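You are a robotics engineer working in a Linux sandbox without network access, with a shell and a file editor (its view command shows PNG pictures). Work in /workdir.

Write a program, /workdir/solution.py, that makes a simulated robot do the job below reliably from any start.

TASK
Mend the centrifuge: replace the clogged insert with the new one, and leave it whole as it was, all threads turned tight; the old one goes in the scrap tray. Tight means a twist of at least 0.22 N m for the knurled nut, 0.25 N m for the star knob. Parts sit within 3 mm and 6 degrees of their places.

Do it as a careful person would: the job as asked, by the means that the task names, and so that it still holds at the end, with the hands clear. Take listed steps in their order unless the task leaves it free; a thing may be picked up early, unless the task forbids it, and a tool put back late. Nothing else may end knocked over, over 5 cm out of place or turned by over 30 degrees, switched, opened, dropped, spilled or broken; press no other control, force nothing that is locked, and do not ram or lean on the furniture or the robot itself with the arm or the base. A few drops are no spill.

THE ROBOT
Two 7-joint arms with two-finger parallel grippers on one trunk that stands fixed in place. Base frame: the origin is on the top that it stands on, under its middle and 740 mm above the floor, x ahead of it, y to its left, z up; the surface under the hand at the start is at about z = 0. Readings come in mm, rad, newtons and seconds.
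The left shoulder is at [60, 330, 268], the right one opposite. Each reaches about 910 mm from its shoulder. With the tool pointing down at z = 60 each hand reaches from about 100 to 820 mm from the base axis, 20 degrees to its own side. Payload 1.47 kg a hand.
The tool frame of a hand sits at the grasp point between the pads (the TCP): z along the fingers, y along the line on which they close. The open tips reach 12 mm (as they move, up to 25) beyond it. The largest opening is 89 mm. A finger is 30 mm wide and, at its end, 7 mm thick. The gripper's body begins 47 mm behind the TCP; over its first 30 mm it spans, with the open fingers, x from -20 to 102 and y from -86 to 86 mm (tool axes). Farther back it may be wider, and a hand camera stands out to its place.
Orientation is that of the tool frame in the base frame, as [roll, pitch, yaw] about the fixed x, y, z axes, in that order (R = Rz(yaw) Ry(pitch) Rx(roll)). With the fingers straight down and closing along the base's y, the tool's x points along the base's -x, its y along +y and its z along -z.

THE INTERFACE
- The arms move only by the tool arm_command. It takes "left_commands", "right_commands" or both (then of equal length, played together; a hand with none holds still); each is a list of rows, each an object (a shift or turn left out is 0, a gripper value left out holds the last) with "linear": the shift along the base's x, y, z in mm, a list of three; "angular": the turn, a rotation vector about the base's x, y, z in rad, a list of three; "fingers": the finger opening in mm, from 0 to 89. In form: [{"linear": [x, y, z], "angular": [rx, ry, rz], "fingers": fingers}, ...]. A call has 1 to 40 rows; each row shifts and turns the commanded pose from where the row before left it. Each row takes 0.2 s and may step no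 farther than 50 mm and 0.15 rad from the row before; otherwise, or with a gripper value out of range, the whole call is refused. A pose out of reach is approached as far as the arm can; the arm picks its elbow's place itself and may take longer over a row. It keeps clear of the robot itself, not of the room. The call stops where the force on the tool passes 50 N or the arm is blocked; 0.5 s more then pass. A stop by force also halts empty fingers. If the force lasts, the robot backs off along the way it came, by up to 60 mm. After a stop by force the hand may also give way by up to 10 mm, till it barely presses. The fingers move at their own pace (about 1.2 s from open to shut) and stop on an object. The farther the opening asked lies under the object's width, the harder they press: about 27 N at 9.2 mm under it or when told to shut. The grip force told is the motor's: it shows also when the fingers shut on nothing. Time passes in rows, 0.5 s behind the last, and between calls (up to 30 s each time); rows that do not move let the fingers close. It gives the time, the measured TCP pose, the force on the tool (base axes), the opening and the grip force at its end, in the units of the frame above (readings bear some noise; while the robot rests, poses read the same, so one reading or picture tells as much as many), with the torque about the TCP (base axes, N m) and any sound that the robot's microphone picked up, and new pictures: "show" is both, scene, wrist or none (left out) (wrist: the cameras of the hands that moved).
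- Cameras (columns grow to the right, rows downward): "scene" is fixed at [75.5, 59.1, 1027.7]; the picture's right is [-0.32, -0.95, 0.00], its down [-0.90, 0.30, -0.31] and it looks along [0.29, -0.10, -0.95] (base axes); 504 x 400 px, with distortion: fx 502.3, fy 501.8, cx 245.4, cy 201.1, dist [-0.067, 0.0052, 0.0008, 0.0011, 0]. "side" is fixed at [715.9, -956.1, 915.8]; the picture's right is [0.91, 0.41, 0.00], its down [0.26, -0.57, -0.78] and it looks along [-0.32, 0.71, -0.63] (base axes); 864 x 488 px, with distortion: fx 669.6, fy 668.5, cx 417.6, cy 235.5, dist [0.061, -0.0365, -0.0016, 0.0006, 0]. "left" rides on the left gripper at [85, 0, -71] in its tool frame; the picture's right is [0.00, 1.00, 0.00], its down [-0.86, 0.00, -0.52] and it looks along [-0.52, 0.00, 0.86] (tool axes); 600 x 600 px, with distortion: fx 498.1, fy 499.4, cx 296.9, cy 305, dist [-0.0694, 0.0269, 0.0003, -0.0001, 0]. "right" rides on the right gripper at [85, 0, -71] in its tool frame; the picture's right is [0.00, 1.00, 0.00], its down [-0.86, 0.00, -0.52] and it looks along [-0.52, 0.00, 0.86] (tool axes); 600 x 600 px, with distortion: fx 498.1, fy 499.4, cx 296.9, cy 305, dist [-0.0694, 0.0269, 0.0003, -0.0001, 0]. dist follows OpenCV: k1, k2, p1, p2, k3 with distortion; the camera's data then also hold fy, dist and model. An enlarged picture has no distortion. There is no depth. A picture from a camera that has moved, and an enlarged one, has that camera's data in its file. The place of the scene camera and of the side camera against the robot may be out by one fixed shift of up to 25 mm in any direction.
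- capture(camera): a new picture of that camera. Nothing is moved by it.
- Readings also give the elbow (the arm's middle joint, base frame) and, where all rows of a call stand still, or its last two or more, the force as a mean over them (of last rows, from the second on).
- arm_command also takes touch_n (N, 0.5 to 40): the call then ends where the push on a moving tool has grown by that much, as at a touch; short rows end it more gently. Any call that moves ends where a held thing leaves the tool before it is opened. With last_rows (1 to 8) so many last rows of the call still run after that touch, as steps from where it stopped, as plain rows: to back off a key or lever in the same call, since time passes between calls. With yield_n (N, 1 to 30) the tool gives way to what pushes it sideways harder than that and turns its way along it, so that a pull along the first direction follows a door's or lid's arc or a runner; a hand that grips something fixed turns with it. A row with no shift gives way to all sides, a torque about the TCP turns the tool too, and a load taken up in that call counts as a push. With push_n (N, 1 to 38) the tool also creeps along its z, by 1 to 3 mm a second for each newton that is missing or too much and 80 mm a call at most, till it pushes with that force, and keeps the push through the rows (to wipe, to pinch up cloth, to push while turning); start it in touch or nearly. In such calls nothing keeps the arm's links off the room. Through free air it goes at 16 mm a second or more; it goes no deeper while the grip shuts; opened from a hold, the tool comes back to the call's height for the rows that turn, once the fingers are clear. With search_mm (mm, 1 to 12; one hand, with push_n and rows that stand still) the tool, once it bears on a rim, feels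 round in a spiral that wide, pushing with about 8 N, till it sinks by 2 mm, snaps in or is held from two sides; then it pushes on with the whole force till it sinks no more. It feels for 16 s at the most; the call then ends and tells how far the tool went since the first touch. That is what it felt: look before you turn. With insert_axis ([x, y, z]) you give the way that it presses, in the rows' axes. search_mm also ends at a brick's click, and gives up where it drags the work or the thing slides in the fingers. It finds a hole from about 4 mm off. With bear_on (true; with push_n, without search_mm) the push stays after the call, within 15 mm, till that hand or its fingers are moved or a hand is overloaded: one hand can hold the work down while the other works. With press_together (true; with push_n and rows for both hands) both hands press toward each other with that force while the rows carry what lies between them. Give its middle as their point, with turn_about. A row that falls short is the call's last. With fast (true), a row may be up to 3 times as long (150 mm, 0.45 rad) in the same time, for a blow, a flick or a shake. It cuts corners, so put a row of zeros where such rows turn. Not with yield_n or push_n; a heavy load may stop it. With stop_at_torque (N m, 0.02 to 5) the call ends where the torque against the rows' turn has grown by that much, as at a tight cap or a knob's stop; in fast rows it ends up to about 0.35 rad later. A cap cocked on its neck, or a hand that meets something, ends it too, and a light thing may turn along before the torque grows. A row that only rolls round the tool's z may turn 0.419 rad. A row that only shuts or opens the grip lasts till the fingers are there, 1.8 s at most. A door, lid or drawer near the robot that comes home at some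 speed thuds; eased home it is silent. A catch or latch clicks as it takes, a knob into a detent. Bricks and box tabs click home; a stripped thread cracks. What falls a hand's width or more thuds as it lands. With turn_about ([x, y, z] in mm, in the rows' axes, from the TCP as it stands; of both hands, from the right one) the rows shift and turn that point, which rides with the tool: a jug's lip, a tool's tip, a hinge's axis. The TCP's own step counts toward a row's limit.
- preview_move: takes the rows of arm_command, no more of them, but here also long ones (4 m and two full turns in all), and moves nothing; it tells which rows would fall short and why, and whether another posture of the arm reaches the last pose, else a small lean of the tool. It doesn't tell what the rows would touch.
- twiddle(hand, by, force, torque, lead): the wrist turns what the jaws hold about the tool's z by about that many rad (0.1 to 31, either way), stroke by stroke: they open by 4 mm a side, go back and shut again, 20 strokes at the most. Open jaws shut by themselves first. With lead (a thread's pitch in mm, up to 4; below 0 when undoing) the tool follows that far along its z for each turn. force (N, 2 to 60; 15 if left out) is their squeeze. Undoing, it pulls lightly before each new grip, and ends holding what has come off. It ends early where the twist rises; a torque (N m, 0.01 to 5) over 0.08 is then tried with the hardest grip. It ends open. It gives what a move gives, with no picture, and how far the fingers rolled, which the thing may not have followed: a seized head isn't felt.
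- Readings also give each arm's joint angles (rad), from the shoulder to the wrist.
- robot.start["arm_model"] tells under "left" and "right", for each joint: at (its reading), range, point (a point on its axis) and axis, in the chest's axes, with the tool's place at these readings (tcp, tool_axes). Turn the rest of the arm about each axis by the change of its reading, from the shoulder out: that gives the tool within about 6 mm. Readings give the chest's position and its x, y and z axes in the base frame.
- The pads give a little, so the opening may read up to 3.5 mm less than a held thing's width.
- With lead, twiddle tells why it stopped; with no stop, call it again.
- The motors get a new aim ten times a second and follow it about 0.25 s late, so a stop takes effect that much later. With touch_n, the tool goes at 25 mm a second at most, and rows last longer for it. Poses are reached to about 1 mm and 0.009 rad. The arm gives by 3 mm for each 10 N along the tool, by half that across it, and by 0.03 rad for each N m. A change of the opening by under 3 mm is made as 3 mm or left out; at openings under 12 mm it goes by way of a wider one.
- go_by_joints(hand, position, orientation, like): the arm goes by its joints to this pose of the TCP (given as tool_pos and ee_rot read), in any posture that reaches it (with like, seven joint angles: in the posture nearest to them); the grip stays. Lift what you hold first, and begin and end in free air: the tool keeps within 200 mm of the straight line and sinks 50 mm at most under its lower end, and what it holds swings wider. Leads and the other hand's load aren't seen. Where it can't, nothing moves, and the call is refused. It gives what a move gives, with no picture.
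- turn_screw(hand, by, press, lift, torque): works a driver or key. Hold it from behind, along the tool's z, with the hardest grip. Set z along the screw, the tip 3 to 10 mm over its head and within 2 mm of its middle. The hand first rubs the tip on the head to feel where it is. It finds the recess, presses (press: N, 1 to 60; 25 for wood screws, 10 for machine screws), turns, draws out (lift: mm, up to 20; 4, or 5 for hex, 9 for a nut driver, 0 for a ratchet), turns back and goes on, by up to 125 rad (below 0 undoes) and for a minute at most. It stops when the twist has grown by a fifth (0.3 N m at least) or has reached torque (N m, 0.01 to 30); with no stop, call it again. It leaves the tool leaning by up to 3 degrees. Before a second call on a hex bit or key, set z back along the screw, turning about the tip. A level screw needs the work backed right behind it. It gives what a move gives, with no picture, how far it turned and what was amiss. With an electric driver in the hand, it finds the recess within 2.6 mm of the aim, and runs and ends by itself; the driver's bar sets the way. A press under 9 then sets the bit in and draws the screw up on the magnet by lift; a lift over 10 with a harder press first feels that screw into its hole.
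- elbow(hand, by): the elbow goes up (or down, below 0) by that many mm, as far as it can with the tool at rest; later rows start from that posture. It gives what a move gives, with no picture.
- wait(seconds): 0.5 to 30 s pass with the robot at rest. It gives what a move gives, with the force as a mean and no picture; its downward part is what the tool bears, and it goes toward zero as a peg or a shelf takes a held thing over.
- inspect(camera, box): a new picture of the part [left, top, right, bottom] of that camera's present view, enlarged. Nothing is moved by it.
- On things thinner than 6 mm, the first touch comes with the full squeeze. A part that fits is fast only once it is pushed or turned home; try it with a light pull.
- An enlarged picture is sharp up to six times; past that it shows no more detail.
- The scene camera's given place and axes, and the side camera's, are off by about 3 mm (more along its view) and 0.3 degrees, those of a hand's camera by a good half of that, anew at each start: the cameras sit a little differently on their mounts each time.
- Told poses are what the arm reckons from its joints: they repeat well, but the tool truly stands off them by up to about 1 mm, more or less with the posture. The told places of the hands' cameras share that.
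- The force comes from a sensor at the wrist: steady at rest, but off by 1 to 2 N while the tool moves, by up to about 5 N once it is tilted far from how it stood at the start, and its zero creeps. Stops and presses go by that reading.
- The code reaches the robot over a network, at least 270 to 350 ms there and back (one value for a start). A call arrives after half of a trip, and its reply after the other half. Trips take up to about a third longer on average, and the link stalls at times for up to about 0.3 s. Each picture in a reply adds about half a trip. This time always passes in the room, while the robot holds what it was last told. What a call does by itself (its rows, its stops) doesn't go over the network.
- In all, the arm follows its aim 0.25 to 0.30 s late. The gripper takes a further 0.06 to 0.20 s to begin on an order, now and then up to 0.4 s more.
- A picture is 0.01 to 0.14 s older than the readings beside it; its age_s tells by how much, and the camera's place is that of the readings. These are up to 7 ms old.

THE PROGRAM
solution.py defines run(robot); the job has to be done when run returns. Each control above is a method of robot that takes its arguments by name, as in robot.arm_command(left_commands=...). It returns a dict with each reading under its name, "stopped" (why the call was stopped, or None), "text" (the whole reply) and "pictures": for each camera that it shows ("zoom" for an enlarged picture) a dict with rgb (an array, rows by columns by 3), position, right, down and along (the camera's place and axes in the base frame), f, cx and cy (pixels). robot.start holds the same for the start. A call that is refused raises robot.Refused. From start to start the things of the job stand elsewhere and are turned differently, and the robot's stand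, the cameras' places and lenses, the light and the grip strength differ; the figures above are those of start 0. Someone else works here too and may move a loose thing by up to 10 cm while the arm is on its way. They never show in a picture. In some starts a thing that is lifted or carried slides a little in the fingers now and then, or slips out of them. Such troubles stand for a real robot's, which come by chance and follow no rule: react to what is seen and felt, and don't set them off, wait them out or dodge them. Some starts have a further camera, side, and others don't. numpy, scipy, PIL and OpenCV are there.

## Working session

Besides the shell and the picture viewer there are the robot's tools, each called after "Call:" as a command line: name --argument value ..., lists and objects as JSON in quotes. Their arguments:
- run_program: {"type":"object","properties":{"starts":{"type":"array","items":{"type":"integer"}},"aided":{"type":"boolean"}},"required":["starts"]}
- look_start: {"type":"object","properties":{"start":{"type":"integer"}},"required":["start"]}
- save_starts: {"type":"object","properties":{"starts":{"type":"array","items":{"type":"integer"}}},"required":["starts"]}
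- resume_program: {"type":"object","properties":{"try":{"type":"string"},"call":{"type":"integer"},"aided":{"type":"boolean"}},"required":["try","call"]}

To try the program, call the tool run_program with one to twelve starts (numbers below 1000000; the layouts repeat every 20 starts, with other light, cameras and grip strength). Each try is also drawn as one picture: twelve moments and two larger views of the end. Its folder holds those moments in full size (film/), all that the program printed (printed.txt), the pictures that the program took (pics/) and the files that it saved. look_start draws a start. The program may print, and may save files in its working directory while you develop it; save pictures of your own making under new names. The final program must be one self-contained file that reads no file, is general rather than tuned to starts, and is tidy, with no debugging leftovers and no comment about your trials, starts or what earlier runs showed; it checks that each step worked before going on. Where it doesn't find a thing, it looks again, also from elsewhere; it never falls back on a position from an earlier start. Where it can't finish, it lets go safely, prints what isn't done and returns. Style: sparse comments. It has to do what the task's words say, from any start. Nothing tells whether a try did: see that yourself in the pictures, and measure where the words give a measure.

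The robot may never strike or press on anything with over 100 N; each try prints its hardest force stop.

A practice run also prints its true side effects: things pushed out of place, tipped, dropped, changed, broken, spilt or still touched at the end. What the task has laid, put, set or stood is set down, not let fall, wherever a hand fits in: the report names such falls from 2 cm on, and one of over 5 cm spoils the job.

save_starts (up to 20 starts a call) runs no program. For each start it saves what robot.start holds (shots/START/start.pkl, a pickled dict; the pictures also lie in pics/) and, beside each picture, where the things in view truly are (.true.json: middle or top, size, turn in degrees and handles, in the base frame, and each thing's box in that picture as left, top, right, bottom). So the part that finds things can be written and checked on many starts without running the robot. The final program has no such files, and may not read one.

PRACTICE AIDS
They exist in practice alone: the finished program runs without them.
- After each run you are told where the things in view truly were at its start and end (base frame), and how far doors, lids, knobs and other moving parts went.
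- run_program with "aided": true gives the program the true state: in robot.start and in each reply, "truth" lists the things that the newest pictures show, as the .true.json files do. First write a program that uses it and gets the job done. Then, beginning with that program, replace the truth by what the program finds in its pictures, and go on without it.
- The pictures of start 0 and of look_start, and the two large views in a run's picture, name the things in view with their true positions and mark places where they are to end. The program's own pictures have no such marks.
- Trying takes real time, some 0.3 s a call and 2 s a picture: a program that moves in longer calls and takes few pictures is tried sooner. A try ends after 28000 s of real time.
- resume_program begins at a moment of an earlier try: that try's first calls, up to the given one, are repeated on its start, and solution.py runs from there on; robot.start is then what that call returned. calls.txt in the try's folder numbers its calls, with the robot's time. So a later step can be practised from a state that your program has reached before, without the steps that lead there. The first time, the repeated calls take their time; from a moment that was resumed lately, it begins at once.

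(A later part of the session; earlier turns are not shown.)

```bash
cd /workdir; cat src/b_arm.py src/c_table.py
```

```text
# ---------------------------------------------------------------- arms

class Mishap(Exception):
    """A step went wrong; it may be tried again after a new look."""


class Failure(Exception):
    """The job cannot be carried on."""


def orient(azimuth, tilt=0.0):
    """Tool axes. The camera trails the azimuth; a tilt leans the fingers toward it, camera underneath."""
    return Rotation.from_euler("yz", [-tilt, azimuth], degrees=True).as_matrix() @ np.diag([-1.0, 1.0, -1.0])


def heading(degrees):
    angle = np.radians(degrees)
    return np.stack([np.cos(angle), np.sin(angle), 0 * angle], axis=-1)


def nearest(angle, to, period=360.0):
    return to + (angle - to + period / 2) % period - period / 2


def gripper_points(opening):
    """Points that fill out the gripper, its camera and the wrist, in tool axes."""
    tip, half = finger_reach(opening), opening / 2
    boxes = [(-15, 15, half + 13, tip - 42, tip), (-20, 20, half + 42, -80, tip - 42), (-36, 36, 45, -150, -80),
             (-58, -30, 25, -120, -83), (33, 85, 20, -120, -90), (69, 108, 24, -98, -82), (85, 98, 24, -80, -67),
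             (-48, 48, 48, -300, -150)]
    points = []
    for x0, x1, y, z0, z1 in boxes:
        steps = [np.linspace(a, b, int((b - a) / 12) + 2) for a, b in ((x0, x1), (-y, y), (z0, z1))]
        grid = np.stack(np.meshgrid(*steps), axis=-1).reshape(-1, 3)
        points.append(grid[((grid == grid.min(axis=0)) | (grid == grid.max(axis=0))).any(axis=1)])
    return np.vstack(points)


class Hand:
    def __init__(self, robot, side):
        self.robot, self.side = robot, side
        self.sign = 1 if side == "left" else -1
        self.shoulder = np.array([60.0, 330.0 * self.sign, 268.0])
        self.reading = robot.start
        self.mount = np.zeros(3)
        self.load = self.hold = self.grasp = None
        self.azimuth = self.neutral(self.position) + self.wrist
        self.resync()

    def read(self, name):
        return np.array(self.reading[f"{self.side}_{name}"], float)

    @property
    def position(self):
        return self.read("tool_pos")

    @property
    def axes(self):
        return Rotation.from_euler("xyz", self.read("ee_rot")).as_matrix()

    @property
    def opening(self):
        return float(self.read("opening"))

    @property
    def wrist(self):
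        """The last joint's angle, counted like the azimuth."""
        return self.sign * np.degrees(self.read("joint angles")[6])

    @property
    def carried(self):
        """Where the held part is, by the last look at it."""
        return Pose(self.position + self.axes @ self.hold.foot, self.axes @ self.hold.axes)

    def carry(self, part, pose):
        self.load, self.hold = part, Pose((pose.foot - self.position) @ self.axes, self.axes.T @ pose.axes)

    def bearing(self, point):
        return np.degrees(np.arctan2(point[..., 1] - self.shoulder[1], point[..., 0] - self.shoulder[0]))

    def neutral(self, point):
        """The azimuth that has the wrist in mid-range."""
        return self.bearing(point) + 180 * self.sign

    def reaches(self, tcp, azimuth, tilt):
        along = heading(azimuth) * np.sin(np.radians(tilt)) - UP * np.cos(np.radians(tilt))
        way = tcp - 247 * along - self.shoulder
        lengthwise = (way * along).sum(axis=-1)
        across = np.sqrt((way ** 2).sum(axis=-1) - lengthwise ** 2)
        return (np.hypot(across - 76, lengthwise) < 615) & (np.hypot(way[..., 0], way[..., 1]) > 170)

    def points(self, opening=None):
        """The gripper and its load, in tool axes."""
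        points = gripper_points(self.opening if opening is None else opening)
        if self.load:
            shape = self.load.shape
            hull = [r * heading(a) + z * UP for a in range(0, 360, 20) for r in (shape.radius, shape.radius / 2)
                    for z in (0, shape.height)]
            points = np.vstack([points, self.hold.place(np.array(hull))])
        return points

    def resync(self):
        axes = self.axes
        self.azimuth = nearest(np.degrees(np.arctan2(-axes[0, 1], axes[1, 1])), self.azimuth)
        self.tilt = np.degrees(np.arctan2(-axes[2, 0], -axes[2, 2]))
        self.aim = axes

    def send(self, rows, **options):
        """Plays rows; tells whether all of them ran."""
        for i in range(0, len(rows), 40):
            self.reading = self.robot.arm_command(**{f"{self.side}_commands": rows[i:i + 40]}, **options)
            if self.reading["stopped"]:
                break
        if self.load and self.opening < self.grasp.width - 6:
            part, self.load = self.load, None
            part.pose = self.carried
            self.azimuth = self.neutral(self.position) + self.wrist
            self.resync()
            raise Mishap(f"the {part.name} slipped out of the fingers")
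        return not self.reading["stopped"]

    def rows(self, poses, step=45.0, turn=8.0):
        rows, last, aim = [], np.r_[self.position, self.azimuth, self.tilt], self.aim
        for pose in poses:
            way = np.r_[pose] - last
            count = int(max(np.linalg.norm(way[:3]) / step, np.hypot(*way[3:]) / turn)) + 1
            for i in range(1, count + 1):
                axes = orient(*(last + way * i / count)[3:])
                vector = Rotation.from_matrix(axes @ aim.T).as_rotvec()
                rows.append({"linear": (way[:3] / count).tolist(), "angular": vector.tolist()})
                aim = axes
            last = last + way
        return rows

    def can_follow(self, poses):
        rows = self.rows(poses[:1] + poses[:0:-max(len(poses) // 12, 1)][::-1], 400, 60)
        return "every row is in reach" in self.robot.preview_move(**{f"{self.side}_commands": rows})["text"]

    def follow(self, poses, fingers=None, step=45.0):
        """Goes through poses of (position, azimuth, tilt) in free air."""
        rows = self.rows(poses, step)
        if fingers is not None:
            rows[0]["fingers"] = fingers
        done = self.send(rows + [{}])
        goal, self.azimuth, self.tilt = poses[-1]
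        self.aim = orient(self.azimuth, self.tilt)
        astray = Rotation.from_matrix(self.axes @ self.aim.T).magnitude()
        if not done or astray > 0.04 or np.linalg.norm(self.position - goal) > 8:
            self.azimuth = self.neutral(self.position) + self.wrist
            self.resync()
            raise Mishap(f"the {self.side} arm did not arrive")

    def go(self, goal, step=45.0):
        self.follow([(goal, self.azimuth, self.tilt)], step=step)

    def settle(self, goal):
        for slack in (0.6, 0.9):
            if np.linalg.norm(self.position - goal) > slack:
                self.go(goal, 10)

    def feel(self, z, force, slow=()):
        """Goes straight to height z unless it touches something; it creeps through the height bands in slow."""
        here, sign = self.position[2], np.sign(z - self.position[2])
        rows = []
        while sign * (z - here) > 0.05:
            ahead = [sign * ((low if sign > 0 else high) - here) for low, high in slow]
            creep = any(low - 0.1 <= here <= high + 0.1 for low, high in slow)
            length = min([1.5 if creep else 20.0, abs(z - here)] + [a for a in ahead if a > 0.1])
            rows.append({"linear": [0, 0, sign * length]})
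            here += sign * length
        return self.send(rows, touch_n=force) if rows else True

    def roll(self, degrees, rise=0.0, pace=23.0, **options):
        """Turns about the upright while rising by so much; tells whether it got to the end."""
        if abs(degrees) < 1:
            return True
        count = int(abs(degrees) / pace) + 1
        row = {"linear": [0, 0, rise / count], "angular": [0, 0, np.radians(degrees / count)]}
        start = self.wrist
        try:
            done = self.send([row] * count, **options)
        except self.robot.Refused:
            if pace <= 8:
                raise
            return self.roll(degrees, rise, 8.0, **options)
        if not done:
            yaw = np.degrees(np.arctan2(-self.axes[0, 1], self.axes[1, 1]))
            degrees = nearest(yaw, self.azimuth + self.wrist - start) - self.azimuth
        self.azimuth += degrees
        self.aim = spin(degrees) @ self.aim
        return done

    def rest(self):
        self.send([{}] * 3)

    def fingers(self, opening):
        self.send([{"fingers": float(opening)}])

    def close_on(self, part, pose):
        self.fingers(0)
        if not -3.5 < self.opening - self.grasp.width < (8 if part.shape is KNOB else 2.5):
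            raise Mishap(f"the fingers missed the {part.name}")
        self.carry(part, pose)

    def release(self, opening):
        self.load = None
        self.fingers(opening)

    def look(self):
        picture = self.robot.capture(camera=self.side)["pictures"][self.side]
        return View(picture, self.position, self.axes, self.opening, self.mount)


# ---------------------------------------------------------------- the table

@dataclass(frozen=True)
class Grasp:
    """The shut fingers stand width apart and end low above the part's foot."""
    width: float
    low: float
    opening: float
    tilt: float = 0.0

    @property
    def height(self):
        lean = np.radians(self.tilt)
        return self.low + finger_reach(self.width) * np.cos(lean) + 15 * abs(np.sin(lean))

    def tcp(self, foot, azimuth):
        lean = np.radians(self.tilt)
        back = finger_reach(self.width) * np.sin(lean) - 15 * np.sign(lean) * (np.cos(lean) - 1 + abs(self.tilt) / 45)
        return foot + self.height * UP - back * heading(azimuth)

    def room(self, foot, azimuth):
        """The underside of the open gripper."""
        return self.tcp(foot, azimuth) + underside(gripper_points(self.opening) @ orient(azimuth, self.tilt).T)

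    def variants(self):
        """Other ways to take hold, for a cramped place."""
        return [Grasp(self.width, self.low + rise, self.width + 18, tilt)
                for rise in (0, 5) for tilt in (0, 20, -20, 35, -35)]


@dataclass(eq=False)
class Part:
    """seat is the height of its foot on the spindle; nip is the last turn, in degrees, once it is tight."""
    name: str
    shape: Lathe
    seat: float
    grasp: Grasp
    torque: float = 0.0
    nip: float = 0.0
    pose: Pose = None


def make_parts():
    """The stack from the top down, then the new insert. The deep parts are held aslant, beside the spindle."""
    return [Part("star knob", KNOB, KNOB_SEAT, Grasp(42.4, 3.4, 72), torque=0.25, nip=13),
            Part("outer cover", COVER, COVER_SEAT, Grasp(42, 129.4, 68)),
            Part("thrust collar", COLLAR, 135, Grasp(29, 1.8, 55)),
            Part("knurled nut", NUT, NUT_SEAT, Grasp(37, 2.8, 60), torque=0.22, nip=60),
            Part("rotor cover", BOWL, 38, Grasp(36, 78.8, 60)),
            Part("separator cone", CONE, 85, Grasp(30, 12.4, 55, 45)),
            Part("clogged insert", INSERT, 40, Grasp(64, 11, 89, 45)),
            Part("new insert", INSERT, 40, Grasp(64, 11, 89, 45))]


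class Relief:
    """Heights above the table on a grid, and how far things stay clear of them."""
    CELL, CORNER, SIZE = 5.0, np.array([-250.0, -950.0]), (250, 380)
    XY = CORNER + CELL * np.stack(np.meshgrid(*map(np.arange, SIZE), indexing="ij"), axis=-1)

    def __init__(self, heights=None):
        self.heights = np.zeros(self.SIZE) if heights is None else heights.copy()
        self.levels = self.distances = None

    @classmethod
    def cells(cls, points):
        index = np.clip((points[..., :2] - cls.CORNER) / cls.CELL + 0.5, 0, np.array(cls.SIZE) - 1).astype(np.int32)
        return index[..., 0], index[..., 1]

    @classmethod
    def within(cls, centre, radius):
        return np.hypot(cls.XY[..., 0] - centre[0], cls.XY[..., 1] - centre[1]) <= radius

    def lift(self, where, height):
        self.heights[where] = np.maximum(self.heights[where], height)

    def clearance(self, points):
        """Level distance from a set of points to whatever stands as high as they do."""
        if self.levels is None:
            self.levels = np.unique(self.heights[self.heights > 0])
            self.distances = np.array([cv2.distanceTransform(np.uint8(self.heights < level), cv2.DIST_L2, 5)
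                                       for level in self.levels] + [np.full(self.SIZE, 200, np.float32)]) * self.CELL
        return self.distances[(np.searchsorted(self.levels, points[..., 2] - 2), *self.cells(points))].min(axis=-1)


def underside(points):
    """Keeps the lowest point of each small column."""
    points = points[np.argsort(points[:, 2])]
    return points[np.unique(np.round(points[:, :2] / 12), axis=0, return_index=True)[1]]


def turned(points, azimuths):
    c, s = heading(azimuths)[..., :1], heading(azimuths)[..., 1:2]
    return np.stack([c * points[:, 0] - s * points[:, 1], s * points[:, 0] + c * points[:, 1], 0 * c + points[:, 2]], -1)


class Table:
    """What is known of the things on the table."""
    TALL = 290.0
    POSTS = ((-10, 0, 42), (60, 330, 85), (60, -330, 85))  # x, y, radius: the mast and the arms' feet
    MAST_FOOT = ((0, 0, 62, 65), (50, 0, 46, 125))  # x, y, radius, height

    def __init__(self, parts):
        self.parts, self.axis, self.tray = parts, None, None
        self.fixed = np.zeros(Relief.SIZE)
        self.colour = None

    def bare(self, view):
        """The pixels that show the table's top."""
        warmth, green = view.warmth - self.colour[0], view.green - self.colour[1]
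        return (warmth > -0.05 - 0.32 * abs(self.colour[0])) & (warmth < 0.35) & (np.abs(green) < 0.07)

    def chart(self, views, plate):
        """Takes whatever hides the table's top, and is no known thing, for a tall obstacle."""
        self.colour = [np.median(np.concatenate([getattr(view, k)[~view.covered] for view in views]))
                       for k in ("warmth", "green")]
        floor = np.dstack([Relief.XY, np.zeros(Relief.SIZE)])
        seen, bare = np.zeros((2, *Relief.SIZE), bool)
        known = Relief.within(self.axis, PLATE.radius + 10) | Relief.within((20, 0), 130)
        things = [(part.shape, part.pose) for part in self.parts if part.pose] + [(TRAY, self.tray)]
        for view in views:
            row, col, shown = view.lookup(floor)
            seen |= shown
            bare |= shown & self.bare(view)[row, col]
            for shape, pose in things:
                known |= shown & view.outline_mask(view.edges_of(shape, pose, 6)[0], 7)[row, col]
        strange = cv2.morphologyEx(np.uint8(seen & ~bare & ~known), cv2.MORPH_OPEN, np.ones((3, 3), np.uint8))
        relief = Relief()
        relief.lift(~seen & ~known, 60)
        relief.lift(cv2.morphologyEx(strange, cv2.MORPH_CLOSE, np.ones((9, 9), np.uint8)) > 0, self.TALL)
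        for x, y, radius, height in self.MAST_FOOT:
            relief.lift(Relief.within((x, y), radius), height)
        u, v = np.moveaxis(np.abs(plate.own(floor)), -1, 0)[:2]
        slab, bolts, fittings = (u < 81) & (v < 63), np.hypot(u - 68, v - 50) < 9, (u < 75) & (v < 11)
        for where, height in ((slab, 6), (bolts, 11), (fittings, 23), (Relief.within(self.axis, 55), 28)):
            relief.lift(where, height)
        self.fixed = relief.heights

    def on_spindle(self, pose):
        return gap(pose.foot, self.axis) < 12 and pose.foot[2] > 20

    def in_tray(self, pose):
        return np.abs(self.tray.own(pose.place(20 * UP))[:2]).max() < TRAY.half[0] - 20 and pose.foot[2] < 40

    def is_cramped(self, part):
        """Tells whether a part may rest on something else than the table."""
        return self.relief([part]).clearance(part.pose.foot[None] + 3 * UP) < part.shape.radius + 2

    def blanked(self, view, skip):
        """The view without the known parts, so that they are not taken for another."""
        for part in self.parts:
            if part.pose and part not in skip:
                view = view.without(part.shape, part.pose)
        return view

    def relief(self, skip=(), stray=0.0, spindle=True, posts=True):
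        """stray widens the loose things, which someone may have moved."""
        relief = Relief(self.fixed)
        if spindle and self.axis is not None:
            relief.lift(Relief.within(self.axis, 39), 40)
            relief.lift(Relief.within(self.axis, 13), SPINDLE_TIP)
        for x, y, radius in self.POSTS:
            if posts:
                relief.lift(Relief.within((x, y), radius), 600)
        if self.tray:
            out = np.abs((Relief.XY - self.tray.foot[:2]) @ self.tray.axes[:2, :2]).max(axis=-1) - TRAY.half[0]
            relief.lift((out < 2 + stray) & (out > -6 - stray), TRAY.height)
        for part in self.parts:
            if part.pose and part not in skip and (spindle or not self.on_spindle(part.pose)):
                pose, shape = part.pose, part.shape
                ends = pose.place(np.linspace(0, shape.height, 4)[:, None] * UP)
                top = ends[:, 2].max() + shape.radius * np.sin(np.radians(pose.lean))
                for end in ends:
                    relief.lift(Relief.within(end, shape.radius + 2 + (0 if self.on_spindle(pose) else stray)), round(top))
        return relief

    def route(self, hand, goal, azimuth, tilt, opening=None):
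        """Poses that lead up, round the shoulder and to above goal; None if a post is in the way."""
        start = hand.position
        far = [gap(p, hand.shoulder) for p in (start, goal)]
        bearing = [hand.bearing(p) for p in (start, goal)]
        roll = [hand.azimuth - bearing[0], azimuth - bearing[1]]
        s = np.linspace(0, 1, 200)
        tilts = np.interp(s, [0, 1], [hand.tilt, tilt])
        if abs(roll[1] - roll[0]) > 70 and max(hand.tilt, tilt) > 10:
            tilts = np.interp(s, [0, 0.3, 0.7, 1], [hand.tilt, 0, 0, tilt])
            roll = np.interp(s, [0.15 * (hand.tilt > 10), 1 - 0.15 * (tilt > 10)], roll)
        else:
            roll = np.interp(s, [0, 1], roll)
        bearing = np.interp(s, [0, 1], bearing)
        path = np.c_[(hand.shoulder + np.interp(s, [0, 1], far)[:, None] * heading(bearing))[:, :2], bearing + roll, tilts]
        effort = np.r_[0, np.cumsum(np.hypot(*np.diff(path[:, :2], axis=0).T).clip(1e-6) / 40
                                    + np.hypot(*np.diff(path[:, 2:], axis=0).T) / 7.5)]
        marks = np.linspace(0, effort[-1], int(effort[-1]) + 2)
        path = np.stack([np.interp(marks, effort, column) for column in path.T], axis=1)
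        points = hand.points(opening)
        swept = np.array([at(pose, 0) + points @ orient(*pose[2:]).T for pose in path])
        for x, y, radius in self.POSTS:
            if y * hand.sign <= 0 and np.hypot(swept[1:, :, 0] - x, swept[1:, :, 1] - y).min() < radius - 10:
                return None
        relief = self.relief([hand.load], stray=100, posts=False)
        relief.heights[Relief.within(hand.shoulder, 130)] = 0
        heights = cv2.dilate(relief.heights, np.ones((5, 5), np.uint8))[Relief.cells(swept)]
        need = maximum_filter1d((heights + 18 - swept[..., 2]).max(axis=1), 5)
        need = np.maximum(need, np.linspace(start[2], goal[2], len(path)))
        levels = np.minimum(np.maximum.accumulate(need), np.maximum.accumulate(need[::-1])[::-1])
        poses = [(at(pose, z), *pose[2:]) for pose, z in zip(path, levels)]
        return poses if levels[0] > start[2] + 0.5 else poses[1:]

    def stances(self, hand, feet, grasp, relief, margin=8):
        """For each foot: azimuths to work from, and a mark for each that is below zero where it won't do."""
        rolls = np.arange(-150, 151, 15.0)
        awkward = np.abs(np.abs(rolls) - 100) / 8 if grasp.tilt > 30 else np.abs(rolls) / 30
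        azimuths = hand.neutral(feet)[:, None] + rolls
        tcp = grasp.tcp(feet[:, None], azimuths)
        points = underside(gripper_points(grasp.opening) @ orient(0, grasp.tilt).T)
        clear = np.stack([relief.clearance(tcp[:, k, None] + turned(points, azimuths[:, k]))
                          for k in range(len(rolls))], axis=1)
        usable = hand.reaches(tcp, azimuths, grasp.tilt) & hand.reaches(tcp + 130 * UP, azimuths, grasp.tilt)
        return azimuths, np.where(usable & (clear >= margin), 20 + np.minimum(clear, 40) - awkward, -1)

    def azimuths(self, hand, foot, grasp, relief, margin=8):
        azimuths, marks = self.stances(hand, foot[None], grasp, relief, margin)
        return [azimuths[0, k] for k in np.argsort(-marks[0]) if marks[0, k] > 0]

    def free_spots(self, part, uses, needed, relief):
        """Places to stand a part, best first, where each (hand, grasp) in uses can get at it."""
        feet = np.array([(x, y, 0.0) for x in np.arange(100, 700, 25) for y in np.arange(-750, 600, 25)])
        room = relief.clearance(feet[:, None]) - part.shape.radius
        good = room > 35
        for points in needed:
            low = points[points[:, 2] < part.shape.height + 20]
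            if len(low):
                good &= np.linalg.norm(feet[:, None, :2] - low[:, :2], axis=2).min(axis=1) > part.shape.radius + 25
        for hand, _ in uses:
            good &= np.abs(np.hypot(*(feet - hand.shoulder)[:, :2].T) - 440) < 190
        feet, room = feet[good], room[good]
        marks = np.minimum(room, 70) - 0.12 * np.hypot(*(feet - self.axis)[:, :2].T)
        marks += 0.25 * np.minimum(relief.clearance(feet[:, None] + 200 * UP), 160)
        start = self.axis + 100 * unit(feet - self.axis)
        way = np.moveaxis(np.linspace(start, feet, 12), 0, 1) + 12 * UP
        marks += 0.5 * np.minimum(relief.clearance(way) - part.shape.radius, 0)
        for hand, grasp in uses:
            best = self.stances(hand, feet, grasp, relief)[1].max(axis=1)
            marks += np.where(best > 0, best, -1e6) - 0.15 * np.maximum(np.hypot(*(feet - hand.shoulder)[:, :2].T) - 500, 0)
        return [feet[k] for k in np.argsort(-marks) if marks[k] > -1e5]
```

```bash
cd /workdir; cat src/d_job.py; cat src/z_debug.py; cat dev/build.sh
```

```text
# ---------------------------------------------------------------- the job

class Job:
    SURE, FOUND = 0.4, 0.55
    SURVEY = ((330, 230), (380, 0), (430, -250), (400, -480))
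    ELSEWHERE = ((230, 80), (520, 120), (260, -180), (580, -380), (250, 330), (280, -620))

    def __init__(self, robot):
        self.hand, self.helper = Hand(robot, "right"), Hand(robot, "left")
        self.parts = make_parts()
        *self.stack, self.old, self.new = self.parts
        self.cone = self.stack[-1]
        self.table = Table(self.parts)
        self.rooms, self.seats, self.levels, self.stance = {}, {}, {}, {}
        self.steps = ([("take off", self.park, part) for part in self.stack] + [("scrap", self.scrap, self.old)]
                      + [("fit", self.install, part) for part in [self.new] + self.stack[::-1]])

    def run(self):
        self.stow(self.helper)
        self.persist(self.survey)
        self.plan()
        while self.steps:
            self.persist(*self.steps[0][1:])
            self.steps.pop(0)
        self.stow(self.hand)

    def persist(self, step, *part):
        for attempt in range(8):
            try:
                if attempt and part:
                    self.recover(*part)
                return step(*part)
            except Mishap as mishap:
                trouble = mishap
                print(f"{trouble}; looking again")
        raise Failure(trouble)

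    def give_up(self):
        """Puts down whatever is held and takes the hands away."""
        for hand in (self.hand, self.helper):
            with suppress(Mishap, Failure):
                self.back_off(hand)
                if hand.load:
                    self.stand(hand, [(hand, hand.grasp)])
            with suppress(Mishap, Failure):
                if hand.load:
                    hand.feel(0, 5)
                    hand.release(hand.grasp.opening)
                self.stow(hand)

    # ---- getting about

    def travel(self, hand, stances, tilt, hover=0.0, opening=None):
        """Goes to above the first (tcp, azimuth) that the arm can get to, and returns that azimuth."""
        for tcp, azimuth in stances[:12]:
            poses = self.table.route(hand, tcp + hover * UP, azimuth, tilt, opening)
            if poses and hand.can_follow(poses + [(tcp, azimuth, tilt)]):
                hand.follow(poses, opening)
                return azimuth
        return None

    def stow(self, hand):
        bearing = 70.0 if hand is self.helper else -25.0
        goal = at(hand.shoulder + 430 * heading(bearing), 420)
        roll = np.clip(hand.azimuth - hand.neutral(hand.position), -140, 140)
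        if gap(hand.position, goal) > 20 and self.travel(
                hand, [(goal, hand.neutral(goal) + r) for r in (roll, roll / 2, 0)], 0.0) is None:
            raise Failure(f"the {hand.side} arm cannot be put aside")

    def overlook(self, xy):
        """A picture straight down on a place."""
        hand, point = self.hand, at(xy, 0)
        far = np.clip(gap(point, hand.shoulder) - 36, 250, 590)
        goals = [at(hand.shoulder + r * heading(hand.bearing(point) - aside), 420)
                 for aside in (0, 12, 24) for r in (far, (far + 420) / 2, 420)]
        opening = None if hand.load else 89
        if self.travel(hand, [(goal, hand.neutral(goal)) for goal in goals], -31.0, opening=opening) is None:
            raise Mishap("no view of the table can be reached")
        hand.rest()
        view = hand.look()
        return view.without(hand.load.shape, hand.carried) if hand.load else view

    def over_spindle(self, part, foot, hover):
        hand, grasp = self.hand, part.grasp
        relief = self.table.relief([part], spindle=False)
        azimuths = self.table.azimuths(hand, at(foot, part.seat), grasp, relief) if grasp.tilt else [hand.neutral(foot)]
        azimuths.sort(key=lambda azimuth: abs(azimuth - self.stance.get(grasp.tilt, azimuth)))
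        azimuth = self.travel(hand, [(grasp.tcp(at(foot, part.seat), a), a) for a in azimuths], grasp.tilt, hover,
                              None if hand.load else grasp.opening)
        if azimuth is None:
            raise Mishap(f"there is no way to the spindle for the {part.name}")
        self.stance[grasp.tilt] = azimuth

    def back_off(self, hand):
        """Lifts the hand out of whatever it was at; lets go of a part that is stuck."""
        if hand.grasp and not hand.load:
            hand.fingers(hand.grasp.opening)
        if hand.position[2] < 380 and not hand.feel(hand.position[2] + 25, 15) and hand.load:
            hand.load.pose = hand.carried
            hand.release(hand.grasp.opening)

    # ---- finding things

    def survey(self):
        hand, table = self.hand, self.table
        views, knobs = [], []
        for spots in (self.SURVEY, self.ELSEWHERE):
            for spot in spots:
                views.append(self.overlook(spot))
                knobs.append(self.find_knob(views[-1]))
            knob = max(knobs, key=lambda pose: pose.support)
            self.set_axis(knob)
            table.tray, self.new.pose = self.find_tray(views), self.find_upright(views, self.new, 0.72)
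            if knob.support > 0.5 and table.tray and self.new.pose:
                break
        else:
            raise Mishap("the centrifuge, the new insert and the scrap tray were not all found")
        above = min(views, key=lambda view: gap(view.eye, table.axis))
        table.chart(views, match([table.blanked(above, [])], PLATE, upright(table.axis), 5))
        self.over_spindle(self.stack[0], table.axis, 55)
        middle, round_about = hand.azimuth - hand.wrist, []
        hand.go(at(table.axis, 250))
        for turn in (-120, 0, 120):
            hand.roll(middle + turn - hand.azimuth)
            hand.rest()
            round_about.append(hand.look())
        knob = calibrate(round_about, knob)
        if knob.support < self.SURE:
            hand.mount[:] = 0
            raise Mishap("the star knob does not show on the centrifuge")
        self.set_axis(knob)

    def set_axis(self, knob):
        self.table.axis = at(knob.foot, 0)
        for part in self.stack + [self.old]:
            part.pose = upright(at(knob.foot, part.seat), knob.yaw)

    @staticmethod
    def find_knob(view):
        """The knob, where it sits on the outer cover."""
        fits = []
        for cover in sweep(view, COVER, upright(at(view.eye, COVER_SEAT)), 300, 3):
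            knob = match([view], KNOB, upright(at(cover.foot, KNOB_SEAT)), 8, count=1)
            cover = refine([view.without(KNOB, knob)], COVER, cover)
            fits.append(replace(knob, support=min(knob.support, cover.support) * (gap(knob.foot, cover.foot) < 5)))
        return max(fits, key=lambda pose: pose.support)

    def find_tray(self, views):
        fits = []
        for view in views:
            yellow = (view.green - np.median(view.green) > 0.22) & (view.warmth > np.median(view.warmth)) & ~view.covered
            count, _, stats, middles = cv2.connectedComponentsWithStats(np.uint8(yellow))
            if count > 1 and stats[1:, 4].max() > 4000:
                middle = view.on_level(middles[1 + stats[1:, 4].argmax()], 15)[0]
                fit = match([view], TRAY, upright(at(middle, 0)), 45)
                fits.append(replace(fit, support=fit.support * min(1, 0.3 + support(view, TRAY, fit)[1])))
        return max([fit for fit in fits if fit.support > self.FOUND], key=lambda pose: pose.support, default=None)

    def find_upright(self, views, part, least):
        fits = [match([self.table.blanked(view, [part, self.hand.load])], part.shape, upright(at(view.eye, 0)), 320, count=4)
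                for view in views]
        return max([fit for fit in fits if fit.support > least], key=lambda pose: pose.support, default=None)

    def find_on_spindle(self, part):
        axis, half = self.table.axis, (SPINDLE_TIP - part.seat) / 2
        self.over_spindle(part, axis, SPINDLE_TIP + 60 - part.seat - part.grasp.height)
        pose = match([self.hand.look()], part.shape, upright(at(axis, part.seat + half)), half + 2, "xyz",
                     np.array([UP, 0.03 * self.hand.axes[:, 1]]))
        if pose.support > self.FOUND and gap(pose.foot, axis) < 6 and pose.foot[2] > part.seat - 3:
            return pose
        return None

    def search(self, part):
        table, last = self.table, part.pose
        if gap(last.foot, table.axis) < 60 and not self.hand.load:
            part.pose = replace(last, foot=at(table.axis, min(last.foot[2], SPINDLE_TIP)))
            part.pose = self.find_on_spindle(part)
            if part.pose:
                return
        part.pose = None
        try:
            for spot in (last.foot, *self.SURVEY, *self.ELSEWHERE):
                part.pose = self.find_upright([self.overlook(spot)], part, self.FOUND)
                if part.pose:
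                    part.pose.foot[2] = TRAY_FLOOR * table.in_tray(part.pose)
                    return
            raise Failure(f"the {part.name} is lost")
        finally:
            part.pose = part.pose or last

    def sight(self, hand, part, reach, free="xy"):
        """Looks for a part close to where it should be."""
        pose = match([hand.look()], part.shape, part.pose, reach, free)
        if pose.support < self.SURE or np.linalg.norm(pose.foot - part.pose.foot) > reach + 4:
            raise Mishap(f"the {part.name} is not where it was")
        part.pose = pose
        return pose

    def sight_load(self, hand):
        """Measures how the part sits in the fingers; tells whether it showed."""
        expected = hand.carried
        pose = match([hand.look()], hand.load.shape, expected, 7, "xyz", hand.axes.T[[0, 2]])
        shown = pose.support > self.SURE and np.linalg.norm(pose.foot - expected.foot) < 14
        if shown:
            hand.carry(hand.load, pose)
        return shown

    def recover(self, part):
        """Gets the hands clear and brings the places of the things round about up to date."""
        hand, table = self.hand, self.table
        for arm in (hand, self.helper):
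            self.back_off(arm)
        if self.helper.load:
            self.stand(self.helper, [(self.helper, self.helper.grasp), (hand, part.grasp)])
        self.stow(self.helper)
        near = hand.position if hand.load else part.pose.foot
        if not hand.load:
            self.search(part)
        view = self.overlook(near)
        table.tray = self.find_tray([view]) or table.tray
        for other in self.parts:
            if other is not part and not table.on_spindle(other.pose) and gap(other.pose.foot, view.eye) < 170:
                shown = table.blanked(view, [other, hand.load])
                if (support(shown, other.shape, other.pose)[1] > 0.7
                        and match([shown], other.shape, other.pose, 5).support < self.SURE):
                    self.search(other)

    # ---- planning

    def plan(self):
        """Keeps room free for the slanted grasps, before anything is put down."""
        hand, table, cone, slant = self.hand, self.table, self.cone, self.new.grasp
        stripped = table.relief(self.stack + [self.old])
        for key, foot, relief in ((None, self.old.pose.foot, table.relief(spindle=False)),
                                  (self.old, at(table.tray.foot, TRAY_FLOOR), stripped),
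                                  (self.new, self.new.pose.foot, table.relief(self.parts))):
            self.rooms[key] = [slant.room(foot, a) for a in table.azimuths(hand, foot, slant, relief)[:2]]
        for spot in self.spots(cone, [(hand, cone.grasp)], stripped)[:1]:
            room = cone.grasp.room(spot, table.azimuths(hand, spot, cone.grasp, stripped)[0])
            self.rooms[cone] = [np.vstack([room, spot + cone.shape.radius * heading(np.arange(0, 360, 30))])]

    def spots(self, part, uses, relief):
        """Free places for a part that spare as much of the planned room as can be."""
        for count in (2, 1, 0):
            needed = [room for key, rooms in self.rooms.items() if key is not part for room in rooms[:count]]
            spots = self.table.free_spots(part, uses, needed, relief)
            if spots:
                return spots
        return []

    # ---- taking and putting

    def pick_up(self, hand, part, grasp, margin=8):
        """Takes a part that stands on the table; tells whether there was a way to it."""
        foot, free = part.pose.foot, "xyzab" if self.table.is_cramped(part) else "xy"
        azimuths = self.table.azimuths(hand, foot, grasp, self.table.relief([part]), margin)
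        if part.shape is KNOB:
            azimuths = [nearest(part.pose.yaw, azimuth, 60) for azimuth in azimuths]
        hover = part.shape.height + 45 - grasp.height + (0 if grasp.tilt else 10)
        azimuth = self.travel(hand, [(grasp.tcp(foot, a), a) for a in azimuths], grasp.tilt, hover, grasp.opening)
        if azimuth is None:
            return False

        def target(reach):
            neck = self.sight(hand, part, reach, free).place(grasp.low * UP)
            return grasp.tcp(at(neck, max(neck[2] - grasp.low, 0)), hand.azimuth)

        hand.grasp = grasp
        if not hand.feel(foot[2] + grasp.height + hover, 6):
            raise Mishap(f"something stands in the way to the {part.name}")
        tcp = target(15)
        if part.shape is KNOB:
            hand.roll(nearest(part.pose.yaw, azimuth, 60) - azimuth)
        hand.settle(at(tcp, hand.position[2]))
        if not hand.feel(tcp[2], 5):
            raise Mishap(f"the fingers met something at the {part.name}")
        hand.settle(target(5))
        hand.close_on(part, part.pose)
        hand.go(hand.position + 20 * UP, 10)
        return True

    def set_down(self, hand, spots, relief):
        """Stands the held part on the first spot that can be reached."""
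        part, grasp = hand.load, hand.grasp
        for spot in spots:
            stances = [(grasp.tcp(spot, a), a) for a in self.table.azimuths(hand, spot, grasp, relief)]
            if self.travel(hand, stances[:12 // len(spots) + 2], grasp.tilt, 45) is not None:
                break
        else:
            raise Mishap(f"there is no way to put the {part.name} down")
        self.sight_load(hand)
        rim = spot[2] + part.shape.radius * np.sin(np.radians(hand.carried.lean))
        touch = hand.position[2] - (hand.carried.foot[2] - rim)
        hand.feel(touch - 6, 4, [(touch - 7, touch + 8)])
        if hand.position[2] > touch + 4:
            self.sight_load(hand)
            if hand.carried.foot[2] > rim + 4:
                raise Mishap(f"something is under the {part.name}")
        part.pose = upright(at(hand.carried.foot, spot[2]), hand.carried.yaw)
        hand.release(grasp.opening)
        self.sight(hand, part, 6)
        hand.go(hand.position + (part.shape.height + 40 - grasp.height) * UP, 20)

    def stand(self, hand, uses):
        relief = self.table.relief([hand.load])
        spots = self.spots(hand.load, uses, relief)
        if not spots:
            raise Failure(f"there is no room for the {hand.load.name}")
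        self.set_down(hand, spots[:4], relief)

    def take_off(self, part):
        """Lifts the topmost part off the spindle."""
        hand, grasp, foot = self.hand, part.grasp, part.pose.foot
        self.over_spindle(part, foot, SPINDLE_TIP + 35 - part.seat - grasp.height + 25 * bool(grasp.tilt))
        hand.grasp = grasp
        tcp = grasp.tcp(foot, hand.azimuth)
        hand.settle(at(tcp, hand.position[2]))
        if not hand.feel(tcp[2], 6):
            raise Mishap(f"the fingers met something at the {part.name}")
        seen = self.sight(hand, part, 4, "xyz")
        self.levels.setdefault(part.shape, seen.foot[2])
        part.pose = replace(seen, foot=at(seen.foot if grasp.tilt else self.table.axis, foot[2]))
        hand.settle(grasp.tcp(part.pose.foot, hand.azimuth))
        if part.torque:
            self.unscrew(part)
        else:
            hand.close_on(part, part.pose)
        if grasp.tilt:
            self.sight_load(hand)
            self.seats.setdefault(part.shape, hand.carried.foot)
        if not hand.feel(hand.position[2] + 10, 14):
            raise Mishap(f"the {part.name} does not come off")
        hand.go(hand.position + (SPINDLE_TIP + 20 - hand.carried.foot[2]) * UP, 20)

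    def put_on(self, part):
        """Lowers the held part over the spindle, feeling round where it catches; tells whether it came to rest."""
        hand = self.hand
        seat = self.seats.get(part.shape, self.table.axis)
        self.over_spindle(part, seat, SPINDLE_TIP + 20 - part.seat)
        self.sight_load(hand)
        centre = hand.position + at(seat, SPINDLE_TIP + 15) - hand.carried.foot
        hand.settle(centre)
        rest = part.seat + (11 if part.shape is KNOB else 9 if part.torque else 0)
        home = rest + (4 if part.torque else 2.5)
        bore = {COVER: 120, BOWL: 70, CONE: 11}.get(part.shape, 0)
        for offset in [r * heading(a) for r, n in ((1.3, 6), (2.8, 10)) for a in np.arange(n) * 360 / n]:
            above = hand.position[2] - hand.carried.foot[2]
            hand.feel(rest + above - 5, 5, [(above + NUT_SEAT - bore - 5, above + SPINDLE_TIP - bore + 6),
                                            (above + rest - 5, above + rest + 6)])
            if home < hand.carried.foot[2] < rest + 12 and not part.torque:
                self.sight_load(hand)
            if hand.carried.foot[2] < home:
                part.pose = replace(hand.carried, foot=at(self.table.axis, hand.carried.foot[2]))
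                return True
            hand.go(hand.position + 3 * UP)
            hand.settle(at(centre + offset, hand.position[2]))
        return False

    # ---- threads

    def stroke_ends(self, part):
        """The lowest and highest azimuth for a grip that the wrist allows."""
        middle = self.hand.azimuth - self.hand.wrist
        if part.shape is not KNOB:
            return middle - 150, middle + 150
        return nearest(part.pose.yaw, middle - 128, 60), nearest(part.pose.yaw, middle + 128, 60)

    def is_threaded(self):
        """Tries the held part with a light pull."""
        hand, z = self.hand, self.hand.position[2]
        hand.send([{"linear": [0, 0, 3.5]}, {}])
        caught = hand.position[2] < z + 1.4
        hand.send([{"linear": [0, 0, -3.5]}])
        return caught

    def unscrew(self, part):
        hand = self.hand
        for _ in range(16):
            low, high = self.stroke_ends(part)
            hand.roll(low - hand.azimuth)
            hand.close_on(part, part.pose)
            if not hand.roll(high - low, PITCH * (high - low) / 360):
                raise Mishap(f"the {part.name} does not turn")
            part.pose = hand.carried
            if part.pose.foot[2] > part.seat + 6.5 and not self.is_threaded():
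                return
            hand.release(part.grasp.opening)
        raise Mishap(f"the {part.name} does not come off its thread")

    def start_thread(self, part):
        """Turns the held part onto its thread; tells whether it took."""
        hand = self.hand
        for _ in range(4):
            hand.go(hand.position + 2 * UP)
            low, high = self.stroke_ends(part)
            hand.roll(high - hand.azimuth)
            hand.feel(hand.position[2] - 8, 3, [(0, 400)])
            hand.roll(low - high, pace=12, push_n=4, stop_at_torque=0.15)
            hand.send([{"linear": [0, 0, 1.2]}])
            part.pose = hand.carried
            if self.is_threaded():
                return True
        return False

    def screw_down(self, part):
        """Tight is where a fresh grip meets the full twist at once again. The last nip makes up for the spring-back."""
        hand, stops = self.hand, 0
        for _ in range(20):
            hand.release(part.grasp.opening)
            low, high = self.stroke_ends(part)
            hand.roll(high - hand.azimuth)
            hand.settle(part.grasp.tcp(at(self.table.axis, part.pose.foot[2]), 0))
            hand.close_on(part, part.pose)
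            if stops == 2:
                hand.roll(-part.nip, pace=part.nip / 3.5)
                part.pose = hand.carried
                return
            pace = 4 if stops else 8 if part.pose.foot[2] < part.seat + 3.5 else 23
            if hand.roll(low - high, PITCH * (low - high) / 360, pace, stop_at_torque=part.torque):
                stops = 0
            else:
                stops = stops + 1 if high - hand.azimuth < 30 else 1
            part.pose = hand.carried
        raise Mishap(f"the {part.name} does not get tight")

    # ---- the steps

    def park(self, part):
        hand = self.hand
        if not hand.load and self.table.on_spindle(part.pose):
            self.take_off(part)
        if hand.load:
            self.stand(hand, [(hand, part.grasp)])

    def scrap(self, part):
        hand, table, upright_grasp = self.hand, self.table, part.grasp.variants()[0]
        if not hand.load and table.in_tray(part.pose):
            return
        spot, relief = at(table.tray.foot, TRAY_FLOOR), table.relief([part])
        if not hand.load and table.on_spindle(part.pose):
            self.take_off(part)
        if not hand.load or not table.azimuths(hand, spot, hand.grasp, relief):
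            self.fetch(part, upright_grasp)
        self.set_down(hand, [spot], relief)
        table.tray = self.find_tray([self.overlook(spot)]) or table.tray
        if not table.in_tray(part.pose):
            raise Mishap(f"the {part.name} is not in the tray")

    def shift(self, part, wanted):
        """Stands a part somewhere that leaves room for the wanted grasp."""
        relief = self.table.relief([part])
        for margin, hand, grasp in product((8, 4), (self.hand, self.helper), part.grasp.variants()):
            uses = [(hand, grasp), (self.hand, wanted)]
            if self.table.azimuths(hand, part.pose.foot, grasp, relief, margin) and self.spots(part, uses, relief):
                self.stow(self.hand if hand is self.helper else self.helper)
                if self.pick_up(hand, part, grasp, margin):
                    self.stand(hand, uses)
                    self.stow(self.helper)
                    return
        raise Mishap(f"there is no way to the {part.name}")

    def fetch(self, part, grasp):
        """Gets a part into the hand, square and with the given grasp."""
        hand = self.hand
        if hand.load and hand.grasp != grasp:
            self.stand(hand, [(hand, hand.grasp), (hand, grasp)])
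        if hand.load:
            return
        if self.table.on_spindle(part.pose):
            self.take_off(part)
        elif self.table.is_cramped(part) or not self.pick_up(hand, part, grasp):
            self.shift(part, grasp)
            if not self.pick_up(hand, part, grasp):
                raise Mishap(f"there is no way to the {part.name}")

    def install(self, part):
        hand, axis = self.hand, self.table.axis
        if not hand.load and not part.torque and self.table.on_spindle(part.pose) and part.pose.foot[2] < part.seat + 2:
            return
        self.fetch(part, part.grasp)
        if not self.put_on(part) or part.torque and not self.start_thread(part):
            self.stand(hand, [(hand, part.grasp)])
            raise Mishap(f"the {part.name} does not go on")
        if part.torque:
            self.screw_down(part)
        hand.release(part.grasp.opening)
        part.pose = seated = upright(at(axis, part.seat), part.pose.yaw)
        if abs(self.sight(hand, part, 4, "xyz").foot[2] - self.levels[part.shape]) > 2.5:
            raise Mishap(f"the {part.name} is not home")
        part.pose = seated
        hand.go(at(hand.position, max(SPINDLE_TIP + 45, hand.position[2] + 25)), 30)


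def run(robot):
    job = Job(robot)
    try:
        job.run()
        print("The centrifuge is mended.")
    except (Failure, Mishap, robot.Refused) as trouble:
        print(f"Stopped: {trouble}. Not done:", ", ".join(f"{verb} the {part.name}" for verb, _, part in job.steps))
        job.give_up()


# ================= DEBUG
import traceback, time as _time, pickle as _pickle, sys as _sys
_LOG = open("log.txt", "w")
_S = {"t": 0, "n": 0, "truth": {}, "views": []}
def _r(a, k=1): return np.round(np.array(a, float), k).tolist()
def log(*a):
    _LOG.write("%.0f #%d " % (_S["t"], _S["n"]) + " ".join(str(x) for x in a) + "\n"); _LOG.flush()
class _Robot:
    def __init__(s, r): s.r = r; s.start = r.start; s.Refused = r.Refused
    def __getattr__(s, k):
        f = getattr(s.r, k)
        def call(**kw):
            try: out = f(**kw)
            except s.r.Refused as e:
                log("REFUSED", k, str(e)[:200]); raise
            _S["n"] += 1; _S["t"] = out.get("t", _S["t"]); who = "<".join(_sys._getframe(i).f_code.co_name for i in (2, 3, 4))
            if k == "arm_command":
                side = "left" if "left_commands" in kw else "right"
                extra = [l for l in out["text"].split("\n") if not l.startswith(("left", "right", "chest", "t:", "stopped"))]
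                log(" ", side[0], who, len(kw[side + "_commands"]), out[side + "_tool_pos"], "q7 %.0f" % np.degrees(out[side + "_joint angles"][6]), "F", out[side + "_contact_force"], "Tz", out[side + "_ft_torque"][2],
                    "w", out[side + "_opening"], out[side + "_gripper_force"], (out["stopped"] or "")[:90], extra or "")
            elif k == "preview_move" and "every row is in reach" not in out["text"]: log("  preview", out["text"][:260].replace("\n", " "))
            elif k == "capture":
                _S["cap"] = _S["n"]
                _S["truth"] = {t["name"]: t for t in out.get("truth", []) if "centre" in t}
            return out
        return call
def _fmt(x):
    if isinstance(x, Part): return x.name
    if isinstance(x, Pose): return "P(%s y%.0f l%.0f s%.2f)" % (_r(x.foot, 2), x.yaw, x.lean, x.support)
    if isinstance(x, Hand): return x.side
    if isinstance(x, (float, np.floating)): return "%.1f" % x
    if isinstance(x, np.ndarray) and x.size < 5: return str(_r(x))
    if isinstance(x, (bool, int, str, type(None), np.bool_)): return str(x)
    if isinstance(x, Lathe) or x is TRAY: return next(k for k, v in globals().items() if v is x)
    return "."
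def _wrap(owner, name, enter=True):
    f = getattr(owner, name) if owner else globals()[name]
    static = owner and isinstance(owner.__dict__[name], staticmethod)
    def g(*a, **k):
        args = [_fmt(x) for x in a]
        if enter: log(">", name, *[x for x in args if x != "."])
        try: out = f(*a, **k)
        except (Mishap, Failure) as e:
            log("!", name, e); raise
        if out is not None or not enter: log("<", name, *([] if enter else [x for x in args if x != "."]), "=", _fmt(out))
        return out
    if owner: setattr(owner, name, staticmethod(g) if static else g)
    else: globals()[name] = g
for _n in "survey plan pick_up set_down take_off put_on unscrew start_thread screw_down park scrap shift install recover search stand fetch give_up right_up".split():
    if hasattr(Job, _n): _wrap(Job, _n)
for _n in "travel find_knob find_tray find_upright find_on_spindle is_threaded".split():
    if hasattr(Job, _n): _wrap(Job, _n, False)
_wrap(None, "calibrate", False)
_look = Hand.look
def _look2(self):
    v = _look(self); v.number = _S["cap"]
    _S["views"].append(dict(n=v.number, side=self.side, tcp=v.tcp, tool=v.tool, opening=v.opening, told=v.told, mount=self.mount.copy(), truth=_S["truth"], fits=[]))
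    return v
Hand.look = _look2
_match = match
def match(views, shape, pose, reach, *a, **k):
    out = _match(views, shape, pose, reach, *a, **k)
    who = _sys._getframe(1).f_code.co_name
    if who.startswith("sight"):
        log("  ", who, _fmt(shape), _fmt(out), "d", _r(out.foot - pose.foot, 2))
        names = {KNOB: "knob", COVER: "outer", COLLAR: "collar", NUT: "nut", BOWL: "rotor", CONE: "cone", INSERT: "insert"}
        mid = out.place(shape.height / 2 * UP)
        ts = [(np.linalg.norm(np.array(t["centre"]) - mid), n, t) for n, t in _S["truth"].items() if names.get(shape, "?") in n]
        if ts:
            _, n, t = min(ts, key=lambda x: x[0]); log("      truth", n, "err", _r(mid - np.array(t["centre"])))
        _S["views"][-1]["fits"].append((_sys._getframe(2).f_code.co_name, who, _fmt(shape), pose.foot, pose.axes, out.foot, out.axes, out.support))
    return out
_run = run
def run(robot):
    _init = Job.__init__
    def init(self, r): _init(self, r); _S["job"] = self
    Job.__init__ = init
    try: _run(_Robot(robot))
    except Exception:
        log(traceback.format_exc()); print(traceback.format_exc()[-700:])
    j = _S["job"]
    log("mount", _r(j.hand.mount, 2), "axis", j.table.axis)
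    _pickle.dump(dict(views=_S["views"], fixed=j.table.fixed.astype(np.int16), mount=j.hand.mount, axis=j.table.axis), open("dump.pkl", "wb"))
    print("t", _S["t"])
#!/bin/sh
cd /workdir/src
cat a_vision.py b_arm.py c_table.py d_job.py > clean.py
if [ "$1" = clean ]; then cp clean.py ../solution.py; else cat clean.py z_debug.py $1 > ../solution.py; fi
python3 -m pyflakes clean.py 2>/dev/null; python3 -c "import clean"
```

```bash
cd /workdir; cat dev/puton.py; python3 dev/puton.py 016 | cut -c1-260 | grep -v "^$" | head -70; ls; ls tries 2>/dev/null | tail -15
```

```text
import sys,re,glob,collections
S=collections.defaultdict(list)
for f in sorted(sum([glob.glob(f'/workdir/runs/{a}_start*/log.txt') for a in sys.argv[1:]],[])):
    cur=None
    for l in open(f):
        m=re.search(r'> put_on (.*)',l)
        if m: cur=m[1].strip(); z=[]; F=0
        if cur:
            m=re.search(r'send<feel<put_on \d+ \[.*?, .*?, (.*?)\].*F \[(.*?), (.*?),.*',l)
            if m and 'stopped' in l: z.append(round(float(m[1])))
            m=re.search(r'F \[(.*?), (.*?),',l)
            if m: F=max(F,(float(m[1])**2+float(m[2])**2)**.5)
            if re.search(r'[<!] put_on',l): S[cur].append((f.split('/')[-2][4:].replace('start',''),len(z),round(F),sorted(set(z[:-1]))[::-1][:3])); cur=None
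for k,v in S.items(): print(k,' '.join('%s:%d/%dN%s'%(a,b,c,d or '') for a,b,c,d in v[:40]))
new insert 27:1/1N 28:5/2N[168, 167] 29:1/1N 31:1/1N 32:1/1N 33:1/2N 34:1/0N 35:1/1N 36:1/1N 37:1/1N 38:1/2N 39:1/1N
separator cone 27:1/3N 28:6/5N[167, 166, 164] 29:1/1N 31:1/1N 32:1/1N 33:1/2N 34:9/11N[161, 160, 158] 34:16/2N[207, 206, 205] 34:16/2N[206, 205, 204] 34:16/4N[206, 205, 204] 34:16/2N[206, 205, 204] 34:16/1N[206, 205, 204] 34:16/3N[206, 205, 204] 34:16/2N[205, 
rotor cover 27:1/1N 28:1/1N 29:1/1N 31:1/1N 32:1/1N 33:1/0N 35:1/1N 36:0/1N 36:1/1N 37:1/1N 38:1/1N 39:1/1N
knurled nut 27:1/1N 28:1/1N 29:1/1N 31:1/1N 32:1/2N 33:1/1N 35:1/1N 36:1/1N 38:1/2N 39:0/1N 39:1/1N
thrust collar 27:5/2N[209, 208] 28:6/1N[210, 209] 29:6/1N[210, 209, 208] 31:5/1N[210, 209, 208] 32:5/1N[210, 209] 33:5/1N[210, 209] 35:5/2N[210, 208] 36:5/1N[210, 209, 208] 38:1/1N 39:1/1N
outer cover 27:1/1N 28:1/0N 29:1/0N 31:1/1N 32:1/1N 33:1/0N 35:1/1N 36:1/1N 38:1/1N 39:1/1N
star knob 27:1/1N 28:1/1N 29:1/0N 31:1/1N 32:1/1N 33:1/1N 35:1/4N 36:16/1N[224] 36:1/1N 38:1/1N 39:1/1N
dev
pics
runs
shots
solution.py
src
start0
t0.py
```

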